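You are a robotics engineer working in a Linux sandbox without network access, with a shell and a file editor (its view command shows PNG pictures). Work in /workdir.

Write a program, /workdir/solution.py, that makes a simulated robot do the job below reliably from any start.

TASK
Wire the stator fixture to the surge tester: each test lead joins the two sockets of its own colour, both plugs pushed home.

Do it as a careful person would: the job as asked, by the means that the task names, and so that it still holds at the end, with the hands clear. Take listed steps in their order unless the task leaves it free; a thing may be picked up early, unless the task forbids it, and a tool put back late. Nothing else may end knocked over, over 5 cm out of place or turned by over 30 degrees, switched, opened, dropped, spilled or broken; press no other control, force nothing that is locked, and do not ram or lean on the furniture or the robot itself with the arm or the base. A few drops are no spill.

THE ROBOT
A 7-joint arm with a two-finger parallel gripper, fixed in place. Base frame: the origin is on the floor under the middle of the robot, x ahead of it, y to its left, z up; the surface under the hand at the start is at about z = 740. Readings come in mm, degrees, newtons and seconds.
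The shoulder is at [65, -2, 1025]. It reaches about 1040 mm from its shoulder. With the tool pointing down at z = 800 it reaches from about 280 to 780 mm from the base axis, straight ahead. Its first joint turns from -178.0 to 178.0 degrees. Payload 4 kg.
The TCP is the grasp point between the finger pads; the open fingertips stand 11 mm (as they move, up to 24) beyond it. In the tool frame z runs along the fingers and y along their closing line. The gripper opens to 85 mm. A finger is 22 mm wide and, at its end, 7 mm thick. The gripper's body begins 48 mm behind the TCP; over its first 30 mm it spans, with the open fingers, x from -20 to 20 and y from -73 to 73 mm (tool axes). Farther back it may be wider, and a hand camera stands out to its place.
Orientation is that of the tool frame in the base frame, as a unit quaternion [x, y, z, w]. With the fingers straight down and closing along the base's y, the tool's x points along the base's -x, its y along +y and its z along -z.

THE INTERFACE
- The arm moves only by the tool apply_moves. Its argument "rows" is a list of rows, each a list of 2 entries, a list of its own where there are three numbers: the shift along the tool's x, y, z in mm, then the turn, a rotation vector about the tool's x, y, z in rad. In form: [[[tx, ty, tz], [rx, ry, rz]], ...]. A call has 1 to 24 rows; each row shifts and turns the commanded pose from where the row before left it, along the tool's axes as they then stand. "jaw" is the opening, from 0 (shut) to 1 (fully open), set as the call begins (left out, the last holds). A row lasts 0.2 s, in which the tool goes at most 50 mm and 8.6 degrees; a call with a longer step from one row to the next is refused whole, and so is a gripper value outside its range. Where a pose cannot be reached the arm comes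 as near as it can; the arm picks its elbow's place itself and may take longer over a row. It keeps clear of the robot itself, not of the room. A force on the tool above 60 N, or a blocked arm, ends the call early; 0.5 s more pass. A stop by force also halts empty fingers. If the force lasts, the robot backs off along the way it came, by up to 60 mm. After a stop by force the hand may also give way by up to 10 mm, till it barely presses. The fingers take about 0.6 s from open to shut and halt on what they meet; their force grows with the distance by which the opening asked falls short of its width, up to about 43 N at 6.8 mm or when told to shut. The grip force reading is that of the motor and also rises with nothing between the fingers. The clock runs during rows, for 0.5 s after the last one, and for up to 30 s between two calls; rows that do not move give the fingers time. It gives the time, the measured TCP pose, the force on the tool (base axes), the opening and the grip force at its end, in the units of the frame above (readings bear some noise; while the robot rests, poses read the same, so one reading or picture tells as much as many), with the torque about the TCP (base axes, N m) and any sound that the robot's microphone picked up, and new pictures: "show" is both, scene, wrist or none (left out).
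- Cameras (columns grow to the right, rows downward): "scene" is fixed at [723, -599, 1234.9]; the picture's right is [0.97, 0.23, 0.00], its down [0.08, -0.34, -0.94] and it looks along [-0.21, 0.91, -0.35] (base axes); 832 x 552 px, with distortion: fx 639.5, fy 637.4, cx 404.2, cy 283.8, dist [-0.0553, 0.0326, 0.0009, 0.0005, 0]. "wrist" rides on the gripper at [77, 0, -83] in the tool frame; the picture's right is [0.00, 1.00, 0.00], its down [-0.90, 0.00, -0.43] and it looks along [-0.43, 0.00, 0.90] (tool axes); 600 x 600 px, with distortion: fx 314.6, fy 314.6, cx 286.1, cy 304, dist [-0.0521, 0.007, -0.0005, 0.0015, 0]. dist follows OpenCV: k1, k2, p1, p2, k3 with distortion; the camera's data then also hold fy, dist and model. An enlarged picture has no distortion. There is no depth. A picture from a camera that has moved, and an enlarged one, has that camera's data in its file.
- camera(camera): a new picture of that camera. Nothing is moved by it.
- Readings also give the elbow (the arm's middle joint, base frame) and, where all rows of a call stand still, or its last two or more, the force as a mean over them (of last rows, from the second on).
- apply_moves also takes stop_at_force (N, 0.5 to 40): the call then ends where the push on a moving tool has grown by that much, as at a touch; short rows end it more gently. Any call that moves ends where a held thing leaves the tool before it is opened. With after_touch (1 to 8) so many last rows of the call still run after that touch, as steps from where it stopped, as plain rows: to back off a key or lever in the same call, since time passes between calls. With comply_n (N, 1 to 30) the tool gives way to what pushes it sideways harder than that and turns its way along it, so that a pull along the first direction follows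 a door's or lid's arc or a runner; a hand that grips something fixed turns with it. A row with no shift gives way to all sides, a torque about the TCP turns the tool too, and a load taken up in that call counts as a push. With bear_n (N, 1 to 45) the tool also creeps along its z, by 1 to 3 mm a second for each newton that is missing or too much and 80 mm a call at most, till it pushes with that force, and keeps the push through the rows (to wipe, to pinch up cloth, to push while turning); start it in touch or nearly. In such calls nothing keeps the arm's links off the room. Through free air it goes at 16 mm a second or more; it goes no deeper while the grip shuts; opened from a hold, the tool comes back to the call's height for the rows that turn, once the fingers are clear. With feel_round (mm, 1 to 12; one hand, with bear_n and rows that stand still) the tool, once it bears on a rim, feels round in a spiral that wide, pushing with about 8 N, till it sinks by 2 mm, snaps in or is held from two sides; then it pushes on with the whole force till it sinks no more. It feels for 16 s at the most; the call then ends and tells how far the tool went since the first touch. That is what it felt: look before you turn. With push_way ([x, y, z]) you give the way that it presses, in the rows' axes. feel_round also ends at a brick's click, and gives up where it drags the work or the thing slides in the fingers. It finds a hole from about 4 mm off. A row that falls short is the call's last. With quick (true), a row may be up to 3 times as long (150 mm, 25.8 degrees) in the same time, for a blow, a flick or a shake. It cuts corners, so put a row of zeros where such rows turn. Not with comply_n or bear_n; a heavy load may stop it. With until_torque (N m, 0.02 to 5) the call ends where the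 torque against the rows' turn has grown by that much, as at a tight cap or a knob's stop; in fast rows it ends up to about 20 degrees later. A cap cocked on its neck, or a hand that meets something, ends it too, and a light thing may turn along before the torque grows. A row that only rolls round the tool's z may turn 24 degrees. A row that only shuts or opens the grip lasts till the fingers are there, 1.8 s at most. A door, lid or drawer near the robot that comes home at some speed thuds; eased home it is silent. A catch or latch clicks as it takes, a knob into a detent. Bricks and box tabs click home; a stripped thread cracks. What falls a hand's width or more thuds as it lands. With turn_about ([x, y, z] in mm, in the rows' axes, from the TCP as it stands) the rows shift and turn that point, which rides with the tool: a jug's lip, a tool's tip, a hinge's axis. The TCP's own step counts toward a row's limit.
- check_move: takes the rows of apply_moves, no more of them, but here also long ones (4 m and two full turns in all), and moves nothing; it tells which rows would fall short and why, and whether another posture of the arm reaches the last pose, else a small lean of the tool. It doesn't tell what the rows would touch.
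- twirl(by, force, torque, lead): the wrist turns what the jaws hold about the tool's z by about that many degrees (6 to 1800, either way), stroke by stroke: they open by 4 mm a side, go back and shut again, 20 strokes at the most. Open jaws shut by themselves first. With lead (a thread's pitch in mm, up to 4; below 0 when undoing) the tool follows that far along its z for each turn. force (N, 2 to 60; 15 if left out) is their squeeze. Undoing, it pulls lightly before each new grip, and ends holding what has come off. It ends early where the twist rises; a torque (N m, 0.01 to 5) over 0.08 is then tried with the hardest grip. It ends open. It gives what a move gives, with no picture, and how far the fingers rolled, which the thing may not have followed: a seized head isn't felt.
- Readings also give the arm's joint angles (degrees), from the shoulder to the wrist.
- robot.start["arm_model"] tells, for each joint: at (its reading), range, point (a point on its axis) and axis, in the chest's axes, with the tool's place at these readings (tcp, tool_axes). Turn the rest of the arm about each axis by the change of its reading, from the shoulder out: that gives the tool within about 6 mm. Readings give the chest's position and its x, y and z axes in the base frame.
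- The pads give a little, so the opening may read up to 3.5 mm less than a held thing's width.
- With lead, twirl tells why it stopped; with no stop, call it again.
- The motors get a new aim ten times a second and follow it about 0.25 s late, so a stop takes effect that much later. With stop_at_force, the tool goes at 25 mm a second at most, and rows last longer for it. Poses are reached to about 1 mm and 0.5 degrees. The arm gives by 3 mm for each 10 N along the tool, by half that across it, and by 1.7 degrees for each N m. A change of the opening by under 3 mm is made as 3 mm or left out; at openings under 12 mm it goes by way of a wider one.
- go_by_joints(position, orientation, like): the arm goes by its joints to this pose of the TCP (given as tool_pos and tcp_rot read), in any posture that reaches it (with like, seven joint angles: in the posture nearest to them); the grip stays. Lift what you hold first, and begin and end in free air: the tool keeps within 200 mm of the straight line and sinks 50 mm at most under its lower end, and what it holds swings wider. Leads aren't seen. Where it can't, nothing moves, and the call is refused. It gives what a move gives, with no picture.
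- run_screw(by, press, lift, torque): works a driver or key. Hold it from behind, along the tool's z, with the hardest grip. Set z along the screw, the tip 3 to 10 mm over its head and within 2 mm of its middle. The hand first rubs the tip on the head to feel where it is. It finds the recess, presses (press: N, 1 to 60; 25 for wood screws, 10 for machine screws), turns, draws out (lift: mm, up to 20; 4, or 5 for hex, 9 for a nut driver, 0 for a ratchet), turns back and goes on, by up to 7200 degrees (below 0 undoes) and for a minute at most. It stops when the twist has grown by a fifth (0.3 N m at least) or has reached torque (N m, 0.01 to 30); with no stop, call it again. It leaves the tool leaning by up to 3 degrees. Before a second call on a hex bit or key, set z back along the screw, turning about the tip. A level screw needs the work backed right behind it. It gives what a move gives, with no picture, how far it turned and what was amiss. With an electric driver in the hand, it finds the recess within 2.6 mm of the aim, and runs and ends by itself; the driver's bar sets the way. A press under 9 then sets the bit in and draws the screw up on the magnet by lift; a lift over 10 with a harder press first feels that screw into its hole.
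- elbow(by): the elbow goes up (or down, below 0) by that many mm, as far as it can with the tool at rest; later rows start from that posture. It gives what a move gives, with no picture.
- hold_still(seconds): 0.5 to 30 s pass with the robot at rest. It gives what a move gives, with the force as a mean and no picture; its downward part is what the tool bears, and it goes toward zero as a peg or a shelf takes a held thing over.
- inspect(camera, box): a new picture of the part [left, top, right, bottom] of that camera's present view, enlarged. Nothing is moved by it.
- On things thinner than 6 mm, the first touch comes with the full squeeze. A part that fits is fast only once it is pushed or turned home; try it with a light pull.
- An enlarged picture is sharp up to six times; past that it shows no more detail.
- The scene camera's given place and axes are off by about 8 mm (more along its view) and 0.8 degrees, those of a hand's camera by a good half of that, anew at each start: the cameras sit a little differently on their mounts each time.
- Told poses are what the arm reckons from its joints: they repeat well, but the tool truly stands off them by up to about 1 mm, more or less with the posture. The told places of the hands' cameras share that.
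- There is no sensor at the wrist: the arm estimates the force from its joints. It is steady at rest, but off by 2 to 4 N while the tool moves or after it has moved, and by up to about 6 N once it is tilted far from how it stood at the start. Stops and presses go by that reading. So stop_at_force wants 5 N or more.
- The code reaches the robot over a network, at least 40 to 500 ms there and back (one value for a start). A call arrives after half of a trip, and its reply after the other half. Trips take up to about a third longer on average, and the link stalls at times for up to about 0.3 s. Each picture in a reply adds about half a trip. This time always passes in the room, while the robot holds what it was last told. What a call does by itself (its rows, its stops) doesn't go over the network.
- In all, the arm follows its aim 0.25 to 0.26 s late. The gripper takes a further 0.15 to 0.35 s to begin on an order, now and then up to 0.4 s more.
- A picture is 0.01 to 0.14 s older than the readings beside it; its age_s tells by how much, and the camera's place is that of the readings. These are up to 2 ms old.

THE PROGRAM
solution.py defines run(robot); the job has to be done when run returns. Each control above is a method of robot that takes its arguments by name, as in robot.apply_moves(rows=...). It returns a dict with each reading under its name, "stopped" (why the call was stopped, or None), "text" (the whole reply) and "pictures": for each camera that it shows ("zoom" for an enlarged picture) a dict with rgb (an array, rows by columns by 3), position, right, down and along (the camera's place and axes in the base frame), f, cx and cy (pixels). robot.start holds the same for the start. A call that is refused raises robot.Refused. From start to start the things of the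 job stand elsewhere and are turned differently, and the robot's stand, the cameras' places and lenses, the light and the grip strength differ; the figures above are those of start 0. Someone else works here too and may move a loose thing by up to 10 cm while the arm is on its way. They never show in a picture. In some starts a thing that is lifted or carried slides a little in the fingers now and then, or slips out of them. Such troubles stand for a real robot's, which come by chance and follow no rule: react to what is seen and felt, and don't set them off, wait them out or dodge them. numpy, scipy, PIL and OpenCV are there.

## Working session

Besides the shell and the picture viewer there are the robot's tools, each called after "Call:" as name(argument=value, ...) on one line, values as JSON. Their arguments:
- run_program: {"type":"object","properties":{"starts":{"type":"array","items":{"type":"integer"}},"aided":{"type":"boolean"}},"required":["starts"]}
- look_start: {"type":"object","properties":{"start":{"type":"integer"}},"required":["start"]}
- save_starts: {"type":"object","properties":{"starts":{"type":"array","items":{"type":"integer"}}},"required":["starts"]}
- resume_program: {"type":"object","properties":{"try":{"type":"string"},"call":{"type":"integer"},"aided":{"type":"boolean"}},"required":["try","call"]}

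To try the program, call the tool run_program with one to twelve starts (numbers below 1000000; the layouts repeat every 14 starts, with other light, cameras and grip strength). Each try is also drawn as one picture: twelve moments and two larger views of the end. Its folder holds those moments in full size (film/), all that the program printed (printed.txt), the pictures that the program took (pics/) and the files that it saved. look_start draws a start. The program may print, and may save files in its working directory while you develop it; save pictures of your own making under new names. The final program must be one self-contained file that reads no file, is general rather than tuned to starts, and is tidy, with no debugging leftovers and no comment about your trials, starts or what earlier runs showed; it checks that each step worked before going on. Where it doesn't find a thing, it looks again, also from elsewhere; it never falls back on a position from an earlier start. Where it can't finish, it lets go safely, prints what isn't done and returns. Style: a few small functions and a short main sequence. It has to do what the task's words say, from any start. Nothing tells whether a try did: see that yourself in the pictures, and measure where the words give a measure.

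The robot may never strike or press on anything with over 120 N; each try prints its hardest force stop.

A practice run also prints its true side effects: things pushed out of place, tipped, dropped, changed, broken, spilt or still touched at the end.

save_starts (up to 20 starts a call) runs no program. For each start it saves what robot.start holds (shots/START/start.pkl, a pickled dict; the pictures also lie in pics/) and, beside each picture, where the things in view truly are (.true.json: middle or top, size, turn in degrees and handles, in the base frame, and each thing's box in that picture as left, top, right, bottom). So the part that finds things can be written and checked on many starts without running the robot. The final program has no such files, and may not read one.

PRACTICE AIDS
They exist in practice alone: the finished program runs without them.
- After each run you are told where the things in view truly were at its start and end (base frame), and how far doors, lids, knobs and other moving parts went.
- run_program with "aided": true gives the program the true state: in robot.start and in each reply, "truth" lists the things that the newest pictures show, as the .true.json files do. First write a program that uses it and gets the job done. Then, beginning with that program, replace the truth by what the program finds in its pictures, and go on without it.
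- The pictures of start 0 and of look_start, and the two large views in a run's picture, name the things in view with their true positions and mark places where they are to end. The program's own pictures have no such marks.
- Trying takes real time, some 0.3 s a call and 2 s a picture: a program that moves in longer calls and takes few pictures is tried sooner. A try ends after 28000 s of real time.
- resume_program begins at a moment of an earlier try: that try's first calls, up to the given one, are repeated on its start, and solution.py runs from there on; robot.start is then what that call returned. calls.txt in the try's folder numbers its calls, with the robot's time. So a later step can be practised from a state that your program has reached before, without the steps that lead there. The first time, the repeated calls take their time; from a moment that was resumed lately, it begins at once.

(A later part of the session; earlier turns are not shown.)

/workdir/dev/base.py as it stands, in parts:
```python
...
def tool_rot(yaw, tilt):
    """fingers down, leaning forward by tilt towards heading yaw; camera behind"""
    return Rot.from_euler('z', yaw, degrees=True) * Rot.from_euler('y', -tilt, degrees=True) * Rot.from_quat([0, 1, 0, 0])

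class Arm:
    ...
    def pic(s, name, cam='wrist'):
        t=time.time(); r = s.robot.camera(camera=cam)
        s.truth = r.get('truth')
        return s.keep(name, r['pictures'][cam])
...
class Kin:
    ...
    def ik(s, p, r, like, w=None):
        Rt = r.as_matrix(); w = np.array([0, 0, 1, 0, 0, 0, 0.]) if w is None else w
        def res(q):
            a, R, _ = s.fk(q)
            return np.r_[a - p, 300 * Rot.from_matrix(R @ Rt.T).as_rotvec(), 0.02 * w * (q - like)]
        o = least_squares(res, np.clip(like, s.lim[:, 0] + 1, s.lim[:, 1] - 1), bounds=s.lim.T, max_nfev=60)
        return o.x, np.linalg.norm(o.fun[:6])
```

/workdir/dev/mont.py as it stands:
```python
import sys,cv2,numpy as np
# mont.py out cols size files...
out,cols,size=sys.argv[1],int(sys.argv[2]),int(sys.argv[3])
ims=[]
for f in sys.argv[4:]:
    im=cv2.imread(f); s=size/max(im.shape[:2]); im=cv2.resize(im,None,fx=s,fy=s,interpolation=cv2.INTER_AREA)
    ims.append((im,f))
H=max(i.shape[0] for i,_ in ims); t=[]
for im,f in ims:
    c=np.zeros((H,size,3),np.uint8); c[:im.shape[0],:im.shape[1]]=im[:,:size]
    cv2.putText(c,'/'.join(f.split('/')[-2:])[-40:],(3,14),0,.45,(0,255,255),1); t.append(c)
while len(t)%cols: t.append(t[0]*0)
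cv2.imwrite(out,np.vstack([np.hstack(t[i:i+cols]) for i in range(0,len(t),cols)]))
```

Call:
run_program(starts=[0,1,2,3,4,5,6,8,9,10,11,12], aided=true)

```text
start 0: the program ran to its end; ended at 19 s after 8 calls; force stops 0; side effects: none; picture: runs/010_start0/film.png
truly, at the start (base frame, mm): blue test lead middle [242.0, 443.0, 744.0]; blue test plug middle [260.0, 560.0, 746.0], turned -23.0 degrees; blue test plug middle [315.0, 536.0, 746.0], turned -23.0 degrees; green test lead middle [259.0, 372.0, 744.0]; green test plug middle [354.0, 443.0, 747.0], turned -68.0 degrees; green test plug middle [376.0, 388.0, 746.0], turned -68.0 degrees; red test lead middle [381.0, 233.0, 743.0]; red test plug middle [421.0, 344.0, 746.0], turned -34.0 degrees; red test plug middle [470.0, 310.0, 746.0], turned -34.0 degrees; black test lead middle [530.0, 119.0, 743.0]; black test plug middle [598.0, 215.0, 746.0], turned -50.0 degrees; black test plug middle [637.0, 169.0, 746.0], turned -50.0 degrees; yellow test lead middle [736.0, 99.0, 743.0]; yellow test plug middle [845.0, 145.0, 746.0], turned -82.0 degrees; yellow test plug middle [853.0, 85.0, 746.0], turned -82.0 degrees; surge tester middle [529.0, 482.0, 815.0], turned -45.0 degrees
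truly, at the end (base frame, mm): blue test lead middle [242.0, 443.0, 744.0]; blue test plug middle [260.0, 560.0, 746.0], turned -23.0 degrees; blue test plug middle [315.0, 536.0, 746.0], turned -23.0 degrees; green test lead middle [259.0, 372.0, 744.0]; green test plug middle [354.0, 443.0, 747.0], turned -68.0 degrees; green test plug middle [376.0, 388.0, 746.0], turned -68.0 degrees; red test lead middle [381.0, 233.0, 743.0]; red test plug middle [421.0, 344.0, 746.0], turned -34.0 degrees; red test plug middle [470.0, 310.0, 746.0], turned -34.0 degrees; black test lead middle [530.0, 119.0, 743.0]; black test plug middle [598.0, 215.0, 746.0], turned -50.0 degrees; black test plug middle [637.0, 169.0, 746.0], turned -50.0 degrees; yellow test lead middle [736.0, 99.0, 743.0]; yellow test plug middle [845.0, 145.0, 746.0], turned -82.0 degrees; yellow test plug middle [853.0, 85.0, 746.0], turned -82.0 degrees
refused [ 135.   13.  106.  109.  -19.   61. -157.] it found no way there; nothing moved
[  60.   13.  106.  109.  -19.   61. -157.] -> [57.0, 15.5, 106.4, 109.4, -22.1, 62.1, -153.4] 14.9
[ 100.   13.  106.  109.  -19.   61. -157.] -> [97.1, 15.7, 106.4, 109.3, -22.0, 62.1, -153.9] 2.9
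refused [ 140.   13.  106.  109.  -19.   61. -157.] it found no way there; nothing moved

start 1: the program ran to its end; ended at 17 s after 8 calls; force stops 0; side effects: none; picture: runs/010_start1/film.png
truly, at the start (base frame, mm): blue test lead middle [86.0, 441.0, 744.0]; blue test plug middle [125.0, 557.0, 746.0], turned -30.0 degrees; blue test plug middle [174.0, 513.0, 746.0], turned -36.0 degrees; green test lead middle [149.0, 446.0, 743.0]; green test plug middle [254.0, 498.0, 746.0], turned -80.0 degrees; green test plug middle [269.0, 440.0, 746.0], turned -75.0 degrees; red test lead middle [279.0, 286.0, 743.0]; red test plug middle [348.0, 381.0, 746.0], turned -51.0 degrees; red test plug middle [386.0, 335.0, 746.0], turned -51.0 degrees; black test lead middle [422.0, 103.0, 744.0]; black test plug middle [481.0, 212.0, 746.0], turned -41.0 degrees; black test plug middle [517.0, 163.0, 746.0], turned -37.0 degrees; yellow test lead middle [420.0, 37.0, 743.0]; yellow test plug middle [527.0, 89.0, 747.0], turned -78.0 degrees; yellow test plug middle [531.0, 47.0, 746.0], turned -68.0 degrees
truly, at the end (base frame, mm): blue test lead middle [86.0, 441.0, 744.0]; blue test plug middle [125.0, 557.0, 746.0], turned -30.0 degrees; blue test plug middle [174.0, 513.0, 746.0], turned -36.0 degrees; green test lead middle [149.0, 446.0, 743.0]; green test plug middle [254.0, 498.0, 746.0], turned -80.0 degrees; green test plug middle [269.0, 440.0, 746.0], turned -75.0 degrees; red test lead middle [279.0, 286.0, 743.0]; red test plug middle [348.0, 381.0, 746.0], turned -51.0 degrees; red test plug middle [386.0, 335.0, 746.0], turned -51.0 degrees; black test lead middle [422.0, 103.0, 744.0]; black test plug middle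 [481.0, 212.0, 746.0], turned -41.0 degrees; black test plug middle [517.0, 163.0, 746.0], turned -37.0 degrees; yellow test lead middle [420.0, 37.0, 743.0]; yellow test plug middle [527.0, 89.0, 747.0], turned -78.0 degrees; yellow test plug middle [531.0, 47.0, 746.0], turned -68.0 degrees
refused [ 135.   13.  106.  109.  -18.   61. -158.] it found no way there; nothing moved
[  60.   13.  106.  109.  -18.   61. -158.] -> [57.1, 15.5, 106.5, 109.4, -22.1, 62.1, -153.3] 13.8
[ 100.   13.  106.  109.  -18.   61. -158.] -> [97.1, 15.6, 106.4, 109.3, -22.0, 62.0, -153.9] 2.9
refused [ 140.   13.  106.  109.  -18.   61. -158.] it found no way there; nothing moved

start 2: the program ran to its end; ended at 19 s after 8 calls; force stops 0; side effects: none; picture: runs/010_start2/film.png
truly, at the start (base frame, mm): blue test lead middle [175.0, 506.0, 743.0]; blue test plug middle [238.0, 605.0, 746.0], turned -47.0 degrees; blue test plug middle [279.0, 561.0, 746.0], turned -47.0 degrees; green test lead middle [251.0, 372.0, 743.0]; green test plug middle [273.0, 488.0, 746.0], turned -26.0 degrees; green test plug middle [327.0, 462.0, 746.0], turned -26.0 degrees; red test lead middle [276.0, 268.0, 743.0]; red test plug middle [357.0, 354.0, 746.0], turned -58.0 degrees; red test plug middle [389.0, 303.0, 746.0], turned -58.0 degrees; black test lead middle [499.0, -20.0, 744.0]; black test plug middle [472.0, 95.0, 746.0], turned 2.0 degrees; black test plug middle [532.0, 93.0, 747.0], turned -9.0 degrees; yellow test lead middle [534.0, -18.0, 744.0]; yellow test plug middle [631.0, 50.0, 746.0], turned -69.0 degrees; yellow test plug middle [650.0, -6.0, 746.0], turned -67.0 degrees
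truly, at the end (base frame, mm): blue test lead middle [175.0, 506.0, 743.0]; blue test plug middle [238.0, 605.0, 746.0], turned -47.0 degrees; blue test plug middle [279.0, 561.0, 746.0], turned -47.0 degrees; green test lead middle [251.0, 372.0, 743.0]; green test plug middle [273.0, 488.0, 746.0], turned -26.0 degrees; green test plug middle [327.0, 462.0, 746.0], turned -26.0 degrees; red test lead middle [276.0, 268.0, 743.0]; red test plug middle [357.0, 354.0, 746.0], turned -58.0 degrees; red test plug middle [389.0, 303.0, 746.0], turned -58.0 degrees; black test lead middle [499.0, -20.0, 744.0]; black test plug middle [472.0, 95.0, 746.0], turned 2.0 degrees; black test plug middle [532.0, 93.0, 747.0], turned -9.0 degrees; yellow test lead middle [534.0, -18.0, 744.0]; yellow test plug middle [631.0, 50.0, 746.0], turned -69.0 degrees; yellow test plug middle [650.0, -6.0, 746.0], turned -67.0 degrees; stator fixture middle [710.0, 311.0, 781.0], turned -57.0 degrees
refused [ 135.   13.  106.  109.  -18.   61. -158.] it found no way there; nothing moved
[  60.   13.  106.  109.  -18.   60. -158.] -> [57.7, 15.5, 107.0, 109.6, -22.0, 61.8, -153.8] 14.3
[ 100.   13.  106.  109.  -18.   61. -158.] -> [96.6, 15.6, 106.2, 109.3, -22.2, 62.1, -153.7] 3.3
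refused [ 140.   13.  106.  109.  -18.   61. -158.] it found no way there; nothing moved

start 3: the program ran to its end; ended at 42 s after 11 calls; force stops 0; side effects: none; picture: runs/010_start3/film.png
truly, at the start (base frame, mm): blue test lead middle [256.0, 378.0, 743.0]; blue test plug middle [310.0, 483.0, 746.0], turned -42.0 degrees; blue test plug middle [355.0, 442.0, 746.0], turned -42.0 degrees; green test lead middle [302.0, 260.0, 743.0]; green test plug middle [362.0, 362.0, 746.0], turned -45.0 degrees; green test plug middle [404.0, 319.0, 746.0], turned -45.0 degrees; red test lead middle [364.0, 190.0, 743.0]; red test plug middle [438.0, 282.0, 746.0], turned -53.0 degrees; red test plug middle [474.0, 234.0, 746.0], turned -53.0 degrees; black test lead middle [459.0, -22.0, 742.0]; black test plug middle [482.0, 94.0, 746.0], turned -26.0 degrees; black test plug middle [536.0, 68.0, 746.0], turned -26.0 degrees; yellow test lead middle [575.0, -80.0, 743.0]; yellow test plug middle [667.0, -5.0, 746.0], turned -65.0 degrees; yellow test plug middle [692.0, -59.0, 746.0], turned -65.0 degrees
truly, at the end (base frame, mm): blue test lead middle [256.0, 378.0, 743.0]; blue test plug middle [310.0, 483.0, 746.0], turned -42.0 degrees; blue test plug middle [355.0, 442.0, 746.0], turned -42.0 degrees; green test lead middle [302.0, 260.0, 743.0]; green test plug middle [362.0, 362.0, 746.0], turned -45.0 degrees; green test plug middle [404.0, 319.0, 746.0], turned -45.0 degrees; red test lead middle [364.0, 190.0, 743.0]; red test plug middle [438.0, 282.0, 746.0], turned -53.0 degrees; red test plug middle [474.0, 234.0, 746.0], turned -53.0 degrees; black test lead middle [459.0, -22.0, 742.0]; black test plug middle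 [482.0, 94.0, 746.0], turned -26.0 degrees; black test plug middle [536.0, 68.0, 746.0], turned -26.0 degrees; yellow test lead middle [575.0, -80.0, 743.0]; yellow test plug middle [667.0, -5.0, 746.0], turned -65.0 degrees; yellow test plug middle [692.0, -59.0, 746.0], turned -65.0 degrees; surge tester middle [529.0, 412.0, 815.0], turned -45.0 degrees
[  73.   13.  106.  109.  -18.   61. -158.] -> [70.1, 15.2, 106.4, 109.4, -22.0, 62.1, -153.9] 4.0
[  60.   13.  106.  109.  -18.   61. -158.] -> [57.5, 15.1, 106.5, 109.5, -21.7, 61.7, -154.0] 1.9
[ 100.   13.  106.  109.  -18.   61. -158.] -> [97.4, 15.8, 107.1, 109.6, -22.5, 62.0, -153.4] 3.0
refused [ 140.   13.  106.  109.  -18.   61. -158.] it found no way there; nothing moved
[ 78.  29.  73. 103. 175. -58. -67.] -> [78.9, 30.7, 76.5, 103.5, 171.7, -58.3, -63.7] 12.5
[ -8.  24. -50. 101.  45.  75.  63.] -> [-7.9, 23.5, -49.2, 100.6, 44.0, 74.2, 63.5] 11.6
[ 34.  13.  50. 111. -40.  60. -85.] -> [32.6, 13.0, 47.7, 110.5, -39.5, 59.7, -85.9] 8.5

start 4: the program ran to its end; ended at 51 s after 11 calls; force stops 0; side effects: none; picture: runs/010_start4/film.png
truly, at the start (base frame, mm): blue test lead middle [135.0, 632.0, 743.0]; blue test plug middle [241.0, 684.0, 746.0], turned -79.0 degrees; blue test plug middle [253.0, 625.0, 746.0], turned -79.0 degrees; green test lead middle [228.0, 335.0, 743.0]; green test plug middle [235.0, 454.0, 746.0], turned -18.0 degrees; green test plug middle [292.0, 435.0, 746.0], turned -18.0 degrees; red test lead middle [323.0, 277.0, 743.0]; red test plug middle [380.0, 379.0, 746.0], turned -43.0 degrees; red test plug middle [425.0, 338.0, 746.0], turned -43.0 degrees; black test lead middle [376.0, 207.0, 743.0]; black test plug middle [468.0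, 282.0, 746.0], turned -67.0 degrees; black test plug middle [492.0, 227.0, 746.0], turned -67.0 degrees; yellow test lead middle [662.0, 54.0, 743.0]; yellow test plug middle [653.0, 172.0, 746.0], turned -11.0 degrees; yellow test plug middle [712.0, 161.0, 746.0], turned -11.0 degrees; stator fixture middle [619.0, 385.0, 781.0], turned -46.0 degrees
truly, at the end (base frame, mm): blue test lead middle [135.0, 632.0, 743.0]; blue test plug middle [241.0, 684.0, 746.0], turned -79.0 degrees; blue test plug middle [253.0, 625.0, 746.0], turned -79.0 degrees; green test lead middle [228.0, 335.0, 743.0]; green test plug middle [235.0, 454.0, 746.0], turned -18.0 degrees; green test plug middle [292.0, 435.0, 746.0], turned -18.0 degrees; red test lead middle [323.0, 277.0, 743.0]; red test plug middle [380.0, 379.0, 746.0], turned -43.0 degrees; red test plug middle [425.0, 338.0, 746.0], turned -43.0 degrees; black test lead middle [376.0, 207.0, 743.0]; black test plug middle [468.0, 282.0, 746.0], turned -67.0 degrees; black test plug middle [492.0, 227.0, 746.0], turned -67.0 degrees; yellow test lead middle [662.0, 54.0, 743.0]; yellow test plug middle [653.0, 172.0, 746.0], turned -11.0 degrees; yellow test plug middle [712.0, 161.0, 746.0], turned -11.0 degrees; stator fixture middle [619.0, 385.0, 781.0], turned -46.0 degrees
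refused [ 106.   13.  106.  109.  -19.   61. -158.] it found no way there; nothing moved
[  60.   13.  106.  109.  -19.   61. -158.] -> [57.6, 15.4, 106.9, 109.5, -21.9, 61.8, -153.5] 16.3
refused [ 100.   13.  106.  109.  -19.   61. -158.] it found no way there; nothing moved
refused [ 140.   13.  106.  109.  -19.   61. -158.] it found no way there; nothing moved
[ 78.  29.  73. 103. 175. -58. -67.] -> [79.3, 31.1, 77.2, 103.7, 171.3, -58.1, -63.1] 14.6
[ -8.  24. -50. 101.  45.  75.  63.] -> [-6.9, 23.2, -48.3, 100.8, 43.9, 74.0, 63.5] 11.3
[ 34.  13.  50. 111. -40.  60. -85.] -> [31.7, 12.9, 46.8, 110.5, -39.4, 59.7, -85.8] 8.4

start 5: the program ran to its end; ended at 10 s after 8 calls; force stops 0; side effects: none; picture: runs/010_start5/film.png
truly, at the start (base frame, mm): blue test lead middle [405.0, 59.0, 743.0]; blue test plug middle [485.0, 147.0, 746.0], turned -57.0 degrees; blue test plug middle [517.0, 96.0, 746.0], turned -57.0 degrees; green test lead middle [342.0, -92.0, 743.0]; green test plug middle [435.0, -19.0, 746.0], turned -66.0 degrees; green test plug middle [459.0, -74.0, 746.0], turned -66.0 degrees; red test lead middle [328.0, -187.0, 743.0]; red test plug middle [430.0, -127.0, 746.0], turned -74.0 degrees; red test plug middle [446.0, -185.0, 746.0], turned -74.0 degrees; black test lead middle [253.0, -285.0, 742.0]; black test plug middle [370.0, -270.0, 746.0], turned -97.0 degrees; black test plug middle [363.0, -329.0, 746.0], turned -97.0 degrees; yellow test lead middle [422.0, -563.0, 743.0]; yellow test plug middle [540.0, -567.0, 746.0], turned -107.0 degrees; yellow test plug middle [523.0, -624.0, 746.0], turned -107.0 degrees; stator fixture middle [634.0, -369.0, 781.0], turned -87.0 degrees
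truly, at the end (base frame, mm): blue test lead middle [405.0, 59.0, 743.0]; blue test plug middle [485.0, 147.0, 746.0], turned -57.0 degrees; blue test plug middle [517.0, 96.0, 746.0], turned -57.0 degrees; green test lead middle [342.0, -92.0, 743.0]; green test plug middle [435.0, -19.0, 746.0], turned -66.0 degrees; green test plug middle [459.0, -74.0, 746.0], turned -66.0 degrees; red test lead middle [328.0, -187.0, 743.0]; red test plug middle [430.0, -127.0, 746.0], turned -74.0 degrees; red test plug middle [446.0, -185.0, 746.0], turned -74.0 degrees; black test lead middle [253.0, -285.0, 742.0]; black test plug middle [370.0, -270.0, 746.0], turned -97.0 degrees; black test plug middle [363.0, -329.0, 746.0], turned -97.0 degrees; yellow test lead middle [422.0, -563.0, 743.0]; yellow test plug middle [540.0, -567.0, 746.0], turned -107.0 degrees; yellow test plug middle [523.0, -624.0, 746.0], turned -107.0 degrees; surge tester middle [615.0, -133.0, 815.0], turned -90.0 degrees
[  70.   13.  106.  109.  -19.   61. -157.] -> [67.1, 15.4, 106.6, 109.4, -22.1, 62.2, -153.5] 4.9
[  60.   13.  106.  109.  -19.   61. -157.] -> [56.9, 15.2, 106.1, 109.2, -21.8, 62.1, -153.8] 1.5
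[ 100.   13.  106.  109.  -19.   61. -157.] -> [97.4, 15.8, 107.0, 109.5, -22.3, 62.0, -153.4] 2.8
refused [ 140.   13.  106.  109.  -19.   61. -158.] it found no way there; nothing moved

start 6: the program ran to its end; ended at 54 s after 11 calls; force stops 0; side effects: none; picture: runs/010_start6/film.png
truly, at the start (base frame, mm): blue test lead middle [161.0, 407.0, 741.0]; blue test plug middle [208.0, 514.0, 746.0], turned -39.0 degrees; blue test plug middle [256.0, 477.0, 747.0], turned -40.0 degrees; green test lead middle [244.0, 467.0, 751.0]; green test plug middle [316.0, 563.0, 746.0], turned -73.0 degrees; green test plug middle [334.0, 506.0, 746.0], turned -73.0 degrees; red test lead middle [325.0, 384.0, 743.0]; red test plug middle [388.0, 483.0, 746.0], turned -47.0 degrees; red test plug middle [429.0, 439.0, 746.0], turned -47.0 degrees; black test lead middle [417.0, 218.0, 743.0]; black test plug middle [452.0, 331.0, 746.0], turned -32.0 degrees; black test plug middle [503.0, 299.0, 746.0], turned -32.0 degrees; yellow test lead middle [583.0, 19.0, 743.0]; yellow test plug middle [605.0, 136.0, 746.0], turned -25.0 degrees; yellow test plug middle [659.0, 110.0, 746.0], turned -25.0 degrees
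truly, at the end (base frame, mm): blue test lead middle [161.0, 407.0, 741.0]; blue test plug middle [208.0, 514.0, 746.0], turned -39.0 degrees; blue test plug middle [256.0, 477.0, 747.0], turned -40.0 degrees; green test lead middle [244.0, 467.0, 751.0]; green test plug middle [316.0, 563.0, 746.0], turned -73.0 degrees; green test plug middle [334.0, 506.0, 746.0], turned -73.0 degrees; red test lead middle [325.0, 384.0, 743.0]; red test plug middle [388.0, 483.0, 746.0], turned -47.0 degrees; red test plug middle [429.0, 439.0, 746.0], turned -47.0 degrees; black test lead middle [417.0, 218.0, 743.0]; black test plug middle [452.0, 331.0, 746.0], turned -32.0 degrees; black test plug middle [503.0, 299.0, 746.0], turned -32.0 degrees; yellow test lead middle [583.0, 19.0, 743.0]; yellow test plug middle [605.0, 136.0, 746.0], turned -25.0 degrees; yellow test plug middle [659.0, 110.0, 746.0], turned -25.0 degrees
[  93.   13.  106.  109.  -19.   61. -157.] -> [90.3, 14.7, 106.3, 109.3, -21.2, 61.9, -154.8] 16.4
[  60.   13.  106.  109.  -19.   61. -157.] -> [57.4, 14.6, 106.3, 109.4, -21.5, 61.7, -154.2] 2.7
[ 100.   13.  106.  109.  -19.   61. -157.] -> [97.3, 16.0, 106.9, 109.4, -22.3, 62.2, -153.4] 3.0
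refused [ 140.   13.  107.  109.  -19.   61. -157.] it found no way there; nothing moved
[ 78.  29.  73. 103. 175. -58. -67.] -> [79.1, 31.6, 77.6, 103.3, 170.6, -58.6, -62.6] 12.4
[ -8.  24. -50. 101.  45.  75.  63.] -> [-7.0, 23.4, -48.5, 100.4, 43.9, 74.5, 63.8] 11.3
[ 34.  13.  50. 111. -40.  60. -85.] -> [31.4, 12.8, 46.3, 110.5, -39.2, 59.4, -86.2] 8.4

start 8: the program ran to its end; ended at 13 s after 8 calls; force stops 0; side effects: none; picture: runs/010_start8/film.png
truly, at the start (base frame, mm): blue test lead middle [212.0, 641.0, 743.0]; blue test plug middle [298.0, 722.0, 746.0], turned -62.0 degrees; blue test plug middle [327.0, 669.0, 746.0], turned -62.0 degrees; green test lead middle [269.0, 400.0, 743.0]; green test plug middle [339.0, 496.0, 746.0], turned -51.0 degrees; green test plug middle [377.0, 449.0, 746.0], turned -51.0 degrees; red test lead middle [360.0, 364.0, 743.0]; red test plug middle [448.0, 443.0, 746.0], turned -63.0 degrees; red test plug middle [475.0, 389.0, 746.0], turned -63.0 degrees; black test lead middle [524.0, 126.0, 743.0]; black test plug middle [528.0, 244.0, 746.0], turned -17.0 degrees; black test plug middle [586.0, 227.0, 746.0], turned -17.0 degrees; yellow test lead middle [685.0, 154.0, 743.0]; yellow test plug middle [793.0, 203.0, 746.0], turned -80.0 degrees; yellow test plug middle [803.0, 143.0, 746.0], turned -80.0 degrees
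truly, at the end (base frame, mm): blue test lead middle [212.0, 641.0, 743.0]; blue test plug middle [298.0, 722.0, 746.0], turned -62.0 degrees; blue test plug middle [327.0, 669.0, 746.0], turned -62.0 degrees; green test lead middle [269.0, 400.0, 743.0]; green test plug middle [339.0, 496.0, 746.0], turned -51.0 degrees; green test plug middle [377.0, 449.0, 746.0], turned -51.0 degrees; red test lead middle [360.0, 364.0, 743.0]; red test plug middle [448.0, 443.0, 746.0], turned -63.0 degrees; red test plug middle [475.0, 389.0, 746.0], turned -63.0 degrees; black test lead middle [524.0, 126.0, 743.0]; black test plug middle [528.0, 244.0, 746.0], turned -17.0 degrees; black test plug middle [586.0, 227.0, 746.0], turned -17.0 degrees; yellow test lead middle [685.0, 154.0, 743.0]; yellow test plug middle [793.0, 203.0, 746.0], turned -80.0 degrees; yellow test plug middle [803.0, 143.0, 746.0], turned -80.0 degrees; surge tester middle [529.0, 553.0, 815.0], turned -45.0 degrees
[ 135.   13.  106.  109.  -19.   61. -158.] -> [121.9, 11.9, 85.1, 106.6, -17.9, 66.0, -108.3] 10.2
[  60.   13.  106.  109.  -18.   61. -158.] -> [116.0, 11.3, 85.9, 107.3, -18.2, 66.3, -107.6] 1.7
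refused [ 100.   13.  106.  109.  -18.   61. -158.] it found no way there; nothing moved
refused [ 140.   13.  106.  109.  -19.   61. -158.] it found no way there; nothing moved

start 9: the program ran to its end; ended at 10 s after 8 calls; force stops 0; side effects: none; picture: runs/010_start9/film.png
truly, at the start (base frame, mm): blue test lead middle [387.0, 186.0, 743.0]; blue test plug middle [501.0, 216.0, 746.0], turned -90.0 degrees; blue test plug middle [501.0, 156.0, 746.0], turned -90.0 degrees; green test lead middle [373.0, -34.0, 743.0]; green test plug middle [470.0, 32.0, 746.0], turned -70.0 degrees; green test plug middle [490.0, -24.0, 746.0], turned -70.0 degrees; red test lead middle [328.0, -58.0, 744.0]; red test plug middle [444.0, -73.0, 747.0], turned -112.0 degrees; red test plug middle [420.0, -135.0, 746.0], turned -115.0 degrees; black test lead middle [368.0, -353.0, 743.0]; black test plug middle [487.0, -357.0, 746.0], turned -106.0 degrees; black test plug middle [470.0, -414.0, 746.0], turned -107.0 degrees; yellow test lead middle [356.0, -463.0, 743.0]; yellow test plug middle [471.0, -489.0, 746.0], turned -118.0 degrees; yellow test plug middle [444.0, -542.0, 746.0], turned -118.0 degrees; surge tester middle [615.0, -83.0, 815.0], turned -90.0 degrees
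truly, at the end (base frame, mm): blue test lead middle [387.0, 186.0, 743.0]; blue test plug middle [501.0, 216.0, 746.0], turned -90.0 degrees; blue test plug middle [501.0, 156.0, 746.0], turned -90.0 degrees; green test lead middle [373.0, -34.0, 743.0]; green test plug middle [470.0, 32.0, 746.0], turned -70.0 degrees; green test plug middle [490.0, -24.0, 746.0], turned -70.0 degrees; red test lead middle [328.0, -58.0, 744.0]; red test plug middle [444.0, -73.0, 747.0], turned -112.0 degrees; red test plug middle [420.0, -135.0, 746.0], turned -115.0 degrees; black test lead middle [368.0, -353.0, 743.0]; yellow test lead middle [356.0, -463.0, 743.0]; yellow test plug middle [471.0, -489.0, 746.0], turned -118.0 degrees; yellow test plug middle [444.0, -542.0, 746.0], turned -118.0 degrees; surge tester middle [615.0, -83.0, 815.0], turned -90.0 degrees
[  70.   13.  106.  109.  -18.   61. -158.] -> [67.7, 15.4, 107.1, 109.6, -22.0, 61.8, -153.5] 4.9
[  60.   13.  106.  109.  -18.   61. -158.] -> [58.1, 15.1, 107.2, 109.6, -21.8, 61.7, -153.9] 1.6
[ 100.   13.  106.  109.  -18.   61. -158.] -> [100.7, 12.6, 107.0, 109.6, -18.4, 60.3, -157.7] 3.0
refused [ 140.   13.  106.  109.  -18.   61. -158.] it found no way there; nothing moved

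start 10: the program ran to its end; ended at 19 s after 8 calls; force stops 0; side effects: none; picture: runs/010_start10/film.png
truly, at the start (base frame, mm): blue test lead middle [141.0, 578.0, 743.0]; blue test plug middle [195.0, 683.0, 746.0], turned -42.0 degrees; blue test plug middle [240.0, 642.0, 746.0], turned -42.0 degrees; green test lead middle [192.0, 410.0, 743.0]; green test plug middle [236.0, 520.0, 746.0], turned -37.0 degrees; green test plug middle [284.0, 484.0, 746.0], turned -37.0 degrees; red test lead middle [310.0, 304.0, 743.0]; red test plug middle [321.0, 421.0, 746.0], turned -20.0 degrees; red test plug middle [378.0, 401.0, 746.0], turned -20.0 degrees; black test lead middle [383.0, 151.0, 743.0]; black test plug middle [485.0, 212.0, 746.0], turned -74.0 degrees; black test plug middle [501.0, 154.0, 746.0], turned -74.0 degrees; yellow test lead middle [483.0, 87.0, 743.0]; yellow test plug middle [578.0, 158.0, 746.0], turned -68.0 degrees; yellow test plug middle [600.0, 103.0, 746.0], turned -68.0 degrees; surge tester middle [423.0, 518.0, 815.0], turned -45.0 degrees
truly, at the end (base frame, mm): blue test plug middle [240.0, 642.0, 746.0], turned -42.0 degrees; green test lead middle [192.0, 410.0, 743.0]; green test plug middle [236.0, 520.0, 746.0], turned -37.0 degrees; green test plug middle [284.0, 484.0, 746.0], turned -37.0 degrees; red test lead middle [310.0, 304.0, 743.0]; red test plug middle [321.0, 421.0, 746.0], turned -20.0 degrees; red test plug middle [378.0, 401.0, 746.0], turned -20.0 degrees; black test lead middle [383.0, 151.0, 743.0]; black test plug middle [485.0, 212.0, 746.0], turned -74.0 degrees; black test plug middle [501.0, 154.0, 746.0], turned -74.0 degrees; yellow test lead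 middle [483.0, 87.0, 743.0]; yellow test plug middle [578.0, 158.0, 746.0], turned -68.0 degrees; yellow test plug middle [600.0, 103.0, 746.0], turned -68.0 degrees
refused [ 127.   13.  106.  109.  -19.   61. -157.] it found no way there; nothing moved
[  60.   13.  106.  109.  -18.   61. -158.] -> [56.5, 15.7, 106.2, 109.3, -22.4, 62.4, -153.6] 16.5
refused [ 100.   13.  106.  109.  -19.   61. -157.] it found no way there; nothing moved
refused [ 140.   13.  106.  109.  -19.   61. -157.] it found no way there; nothing moved

start 11: the program ran to its end; ended at 13 s after 8 calls; force stops 0; side effects: none; picture: runs/010_start11/film.png
truly, at the start (base frame, mm): blue test lead middle [421.0, 35.0, 743.0]; blue test plug middle [532.0, 74.0, 746.0], turned -86.0 degrees; blue test plug middle [537.0, 14.0, 746.0], turned -86.0 degrees; green test lead middle [330.0, -27.0, 743.0]; green test plug middle [447.0, -40.0, 746.0], turned -111.0 degrees; green test plug middle [426.0, -96.0, 746.0], turned -111.0 degrees; red test lead middle [391.0, -250.0, 743.0]; red test plug middle [487.0, -180.0, 746.0], turned -69.0 degrees; red test plug middle [509.0, -236.0, 746.0], turned -69.0 degrees; black test lead middle [325.0, -343.0, 743.0]; black test plug middle [429.0, -287.0, 746.0], turned -77.0 degrees; black test plug middle [443.0, -345.0, 746.0], turned -77.0 degrees; yellow test lead middle [236.0, -501.0, 740.0]; yellow test plug middle [352.0, -478.0, 746.0], turned -93.0 degrees; yellow test plug middle [349.0, -537.0, 746.0], turned -93.0 degrees; surge tester middle [615.0, -133.0, 815.0], turned -90.0 degrees
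truly, at the end (base frame, mm): blue test lead middle [421.0, 35.0, 743.0]; blue test plug middle [532.0, 74.0, 746.0], turned -86.0 degrees; blue test plug middle [537.0, 14.0, 746.0], turned -86.0 degrees; green test lead middle [330.0, -27.0, 743.0]; green test plug middle [447.0, -40.0, 746.0], turned -111.0 degrees; green test plug middle [426.0, -96.0, 746.0], turned -111.0 degrees; red test lead middle [391.0, -250.0, 743.0]; red test plug middle [487.0, -180.0, 746.0], turned -69.0 degrees; red test plug middle [509.0, -236.0, 746.0], turned -69.0 degrees; black test lead middle [325.0, -343.0, 743.0]; black test plug middle [429.0, -287.0, 746.0], turned -77.0 degrees; black test plug middle [443.0, -345.0, 746.0], turned -77.0 degrees; yellow test lead middle [236.0, -501.0, 740.0]; yellow test plug middle [352.0, -478.0, 746.0], turned -93.0 degrees; yellow test plug middle [349.0, -537.0, 746.0], turned -93.0 degrees; surge tester middle [615.0, -133.0, 815.0], turned -90.0 degrees
[  70.   13.  106.  109.  -18.   61. -158.] -> [67.0, 15.4, 106.3, 109.3, -21.9, 62.2, -153.7] 5.7
[  60.   13.  106.  109.  -18.   61. -158.] -> [57.2, 15.0, 106.3, 109.3, -21.7, 62.0, -153.8] 2.2
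[ 100.   13.  106.  109.  -18.   61. -158.] -> [97.4, 15.7, 107.0, 109.6, -22.4, 62.0, -153.5] 3.5
refused [ 140.   13.  106.  109.  -18.   61. -158.] it found no way there; nothing moved

start 12: the program ran to its end; ended at 19 s after 8 calls; force stops 0; side effects: none; picture: runs/010_start12/film.png
truly, at the start (base frame, mm): blue test lead middle [251.0, 542.0, 743.0]; blue test plug middle [354.0, 598.0, 746.0], turned -76.0 degrees; blue test plug middle [369.0, 540.0, 746.0], turned -76.0 degrees; green test lead middle [278.0, 251.0, 743.0]; green test plug middle [346.0, 348.0, 746.0], turned -50.0 degrees; green test plug middle [384.0, 302.0, 746.0], turned -50.0 degrees; red test lead middle [423.0, 157.0, 743.0]; red test plug middle [454.0, 271.0, 746.0], turned -30.0 degrees; red test plug middle [506.0, 241.0, 746.0], turned -30.0 degrees; black test lead middle [592.0, 15.0, 743.0]; black test plug middle [665.0, 108.0, 746.0], turned -53.0 degrees; black test plug middle [701.0, 61.0, 746.0], turned -53.0 degrees; yellow test lead middle [596.0, -182.0, 741.0]; yellow test plug middle [651.0, -78.0, 746.0], turned -43.0 degrees; yellow test plug middle [695.0, -118.0, 746.0], turned -43.0 degrees; surge tester middle [564.0, 376.0, 815.0], turned -45.0 degrees
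truly, at the end (base frame, mm): blue test lead middle [251.0, 542.0, 743.0]; blue test plug middle [354.0, 598.0, 746.0], turned -76.0 degrees; blue test plug middle [369.0, 540.0, 746.0], turned -76.0 degrees; green test lead middle [278.0, 251.0, 743.0]; green test plug middle [346.0, 348.0, 746.0], turned -50.0 degrees; green test plug middle [384.0, 302.0, 746.0], turned -50.0 degrees; red test lead middle [423.0, 157.0, 743.0]; red test plug middle [454.0, 271.0, 746.0], turned -30.0 degrees; red test plug middle [506.0, 241.0, 746.0], turned -30.0 degrees; black test lead middle [592.0, 15.0, 743.0]; black test plug middle [665.0, 108.0, 746.0], turned -53.0 degrees; black test plug middle [701.0, 61.0, 746.0], turned -53.0 degrees; yellow test lead middle [596.0, -182.0, 741.0]; yellow test plug middle [651.0, -78.0, 746.0], turned -43.0 degrees; yellow test plug middle [695.0, -118.0, 746.0], turned -43.0 degrees; surge tester middle [564.0, 376.0, 815.0], turned -45.0 degrees
refused [ 121.   13.  106.  109.  -19.   61. -157.] it found no way there; nothing moved
[  60.   13.  106.  109.  -18.   61. -158.] -> [56.8, 15.5, 106.3, 109.3, -22.1, 62.3, -153.8] 16.1
[ 100.   13.  106.  109.  -19.   61. -158.] -> [96.5, 15.6, 106.2, 109.2, -22.4, 62.4, -153.5] 2.7
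refused [ 140.   13.  106.  109.  -19.   61. -157.] it found no way there; nothing moved
```

View /workdir/runs/010_start8/film.png

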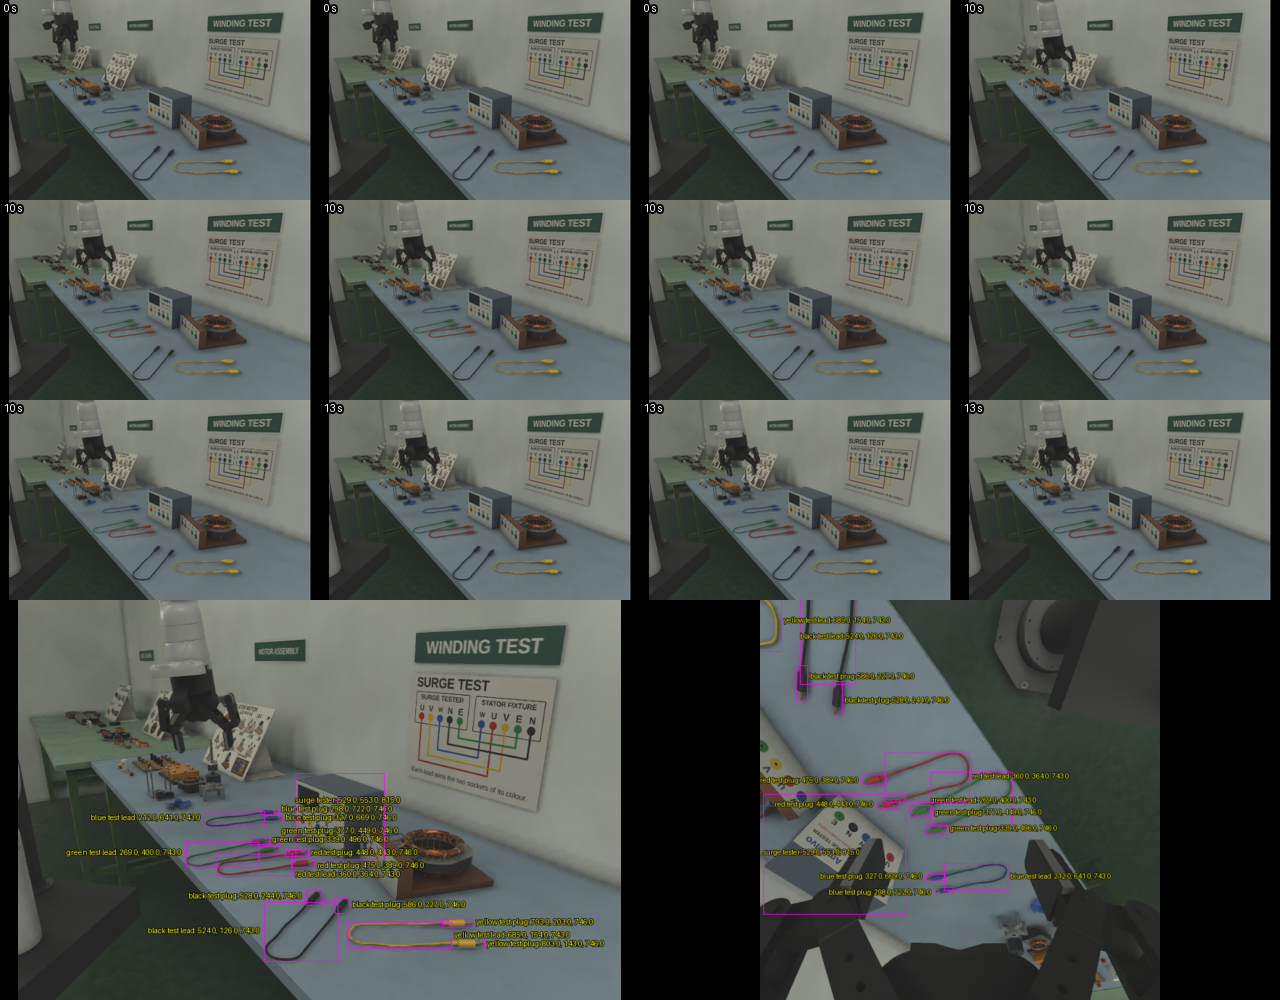

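```bash
cd /workdir && cat >> dev/base.py <<'EOF'

def ray(pic,uv):
    K=np.array([[pic['f'],0,pic['cx']],[0,pic.get('fy',pic['f']),pic['cy']],[0,0,1]])
    n=cv2.undistortPoints(np.array(uv,float).reshape(-1,1,2),K,np.array(pic.get('dist',np.zeros(5)),float)).reshape(-1,2)
    return n[:,:1]*pic['right']+n[:,1:]*pic['down']+pic['along']
def hit(pic,uv,p,n):
    d=ray(pic,uv); t=((np.array(p)-pic['position'])@n)/(d@n); return pic['position']+d*t[:,None]
def hv(a): return np.array([np.cos(np.radians(a)), np.sin(np.radians(a)), 0])
EOF
python3 -c "
import sys; sys.path.insert(0,'dev')
from base import *
for s,uv in ((1,[(150,85),(115,80),(185,85),(25,5),(60,0)]),(2,[(135,82)]),(13,[(120,112)])):
    p=pickle.load(open(f'shots/{s}/start.pkl','rb'))['pictures']['wrist']
    print(hit(p,uv,[0,0,745],np.array([0,0,1.])).round())
"
cat dev/base.py > solution.py; cat >> solution.py <<'EOF'
def run(robot):
    a = Arm(robot); k = Kin(robot.start)
    az=45
    p=np.array([60,0,1050.])+380*hv(az); R=tool_rot(az,15)
    q,e=k.ik(p,R,np.array([az+20,15,45,100,-20,60,-130.]))
    r=robot.go_by_joints(position=p.tolist(),orientation=R.as_quat().tolist(),like=q.tolist())
    print(r['text'])
    for h in (0,):
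        print(robot.check_move(rows=[[[0,0,100],[0,0,0]],[[0,0,0],[0,0,3.1]],[[0,0,0],[0,0,3.1]]]))
EOF
python3 dev/mont.py v/a.png 4 450 runs/010_start{3,5,6,9}/scan{1,2}.png runs/010_start{0,1,2,12}/scan2.png
```

```text
[[ -54.  171.  745.]
 [ -61.  123.  745.]
 [ -53.  220.  745.]
 [-148.   20.  745.]
 [-151.   68.  745.]]
[[-55. 186. 745.]]
[[-70. 174. 745.]]
```

Call:
run_program(starts=[8], aided=true)

```text
start 8: the program ran to its end; ended at 10 s after 2 calls; force stops 0; side effects: none; picture: runs/011_start8/film.png
truly, at the start (base frame, mm): blue test lead middle [212.0, 641.0, 743.0]; blue test plug middle [298.0, 722.0, 746.0], turned -62.0 degrees; blue test plug middle [327.0, 669.0, 746.0], turned -62.0 degrees; green test lead middle [269.0, 400.0, 743.0]; green test plug middle [339.0, 496.0, 746.0], turned -51.0 degrees; green test plug middle [377.0, 449.0, 746.0], turned -51.0 degrees; red test lead middle [360.0, 364.0, 743.0]; red test plug middle [448.0, 443.0, 746.0], turned -63.0 degrees; red test plug middle [475.0, 389.0, 746.0], turned -63.0 degrees; black test lead middle [524.0, 126.0, 743.0]; black test plug middle [528.0, 244.0, 746.0], turned -17.0 degrees; black test plug middle [586.0, 227.0, 746.0], turned -17.0 degrees; yellow test lead middle [685.0, 154.0, 743.0]; yellow test plug middle [793.0, 203.0, 746.0], turned -80.0 degrees; yellow test plug middle [803.0, 143.0, 746.0], turned -80.0 degrees
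truly, at the end (base frame, mm): blue test lead middle [212.0, 641.0, 743.0]; blue test plug middle [298.0, 722.0, 746.0], turned -62.0 degrees; blue test plug middle [327.0, 669.0, 746.0], turned -62.0 degrees; green test lead middle [269.0, 400.0, 743.0]; green test plug middle [339.0, 496.0, 746.0], turned -51.0 degrees; green test plug middle [377.0, 449.0, 746.0], turned -51.0 degrees; red test lead middle [360.0, 364.0, 743.0]; red test plug middle [448.0, 443.0, 746.0], turned -63.0 degrees; red test plug middle [475.0, 389.0, 746.0], turned -63.0 degrees; black test lead middle [524.0, 126.0, 743.0]; black test plug middle [528.0, 244.0, 746.0], turned -17.0 degrees; black test plug middle [586.0, 227.0, 746.0], turned -17.0 degrees; yellow test lead middle [685.0, 154.0, 743.0]; yellow test plug middle [793.0, 203.0, 746.0], turned -80.0 degrees; yellow test plug middle [803.0, 143.0, 746.0], turned -80.0 degrees; surge tester middle [529.0, 553.0, 815.0], turned -45.0 degrees
entre': [212.0, 641.0, 743.0], 'corners': [[305.0, 657.0, 746.0], [276.0, 710.0, 746.0], [146.0, 632.0, 742.0], [163.0, 589.0, 742.0]], 'top_z': 746.0}, {'name': 'blue test plug', 'centre': [298.0, 722.0, 746.0], 'size': [13.0, 13.0, 54.0], 'yaw': -62.0, 'tilt': 90, 'foot_top_z': [740.0, 753.0]}, {'name': 'blue test plug', 'centre': [327.0, 669.0, 746.0], 'size': [13.0, 13.0, 54.0], 'yaw': -62.0, 'tilt': 90, 'foot_top_z': [740.0, 753.0]}, {'name': 'green test lead', 'centre': [269.0, 400.0, 743.0], 'corners': [[357.0, 433.0, 746.0], [320.0, 480.0, 746.0], [202.0, 375.0, 742.0], [235.0, 338.0, 742.0]], 'top_z': 746.0}, {'name': 'green test plug', 'centre': [339.0, 496.0, 746.0], 'size': [13.0, 13.0, 54.0], 'yaw': -51.0, 'tilt': 90, 'foot_top_z': [740.0, 753.0]}, {'name': 'green test plug',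 'centre': [377.0, 449.0, 746.0], 'size': [13.0, 13.0, 54.0], 'yaw': -51.0, 'tilt': 90, 'foot_top_z': [740.0, 753.0]}, {'name': 'red test lead', 'centre': [360.0, 364.0, 743.0], 'corners': [[453.0, 378.0, 746.0], [426.0, 431.0, 746.0], [291.0, 358.0, 742.0], [314.0, 312.0, 742.0]], 'top_z': 746.0}, {'name': 'red test plug', 'centre': [448.0, 443.0, 746.0], 'size': [13.0, 13.0, 54.0], 'yaw': -63.0, 'tilt': 90, 'foot_top_z': [740.0, 753.0]}, {'name': 'red test plug', 'centre': [475.0, 389.0, 746.0], 'size': [13.0, 13.0, 54.0], 'yaw': -63.0, 'tilt': 90, 'foot_top_z': [740.0, 753.0]}, {'name': 'black test lead', 'centre': [524.0, 126.0, 743.0], 'corners': [[531.0, 56.0, 742.0], [579.0, 203.0, 746.0], [521.0, 220.0, 746.0], [483.0, 68.0, 742.0]], 'top_z': 746.0}, {'name': 'black test plug', 'centre': [528.0, 244.0, 746.0], 'size': [13.0, 13.0, 54.0], 'yaw': -17.0, 'tilt': 90, 'foot_top_z': [740.0, 753.0]}, {'name': 'black test plug', 'centre': [586.0, 227.0, 746.0], 'size': [13.0, 13.0, 54.0], 'yaw': -17.0, 'tilt': 90, 'foot_top_z': [740.0, 753.0]}, {'name': 'yellow test lead', 'centre': [685.0, 154.0, 743.0], 'corners': [[778.0, 139.0, 746.0], [768.0, 198.0, 746.0], [615.0, 165.0, 742.0], [622.0, 120.0, 742.0]], 'top_z': 746.0}, {'name': 'yellow test plug', 'centre': [793.0, 203.0, 746.0], 'size': [13.0, 13.0, 54.0], 'yaw': -80.0, 'tilt': 90, 'foot_top_z': [740.0, 753.0]}, {'name': 'yellow test plug', 'centre': [803.0, 143.0, 746.0], 'size': [13.0, 13.0, 54.0], 'yaw': -80.0, 'tilt': 90, 'foot_top_z': [740.0, 753.0]}, {'name': 'surge tester', 'centre': [529.0, 553.0, 815.0], 'size': [210.0, 120.0, 150.0], 'yaw': -45.0, 'tilt': 0, 'foot_top_z': [740.0, 890.0]}], 'pictures': {}}
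```

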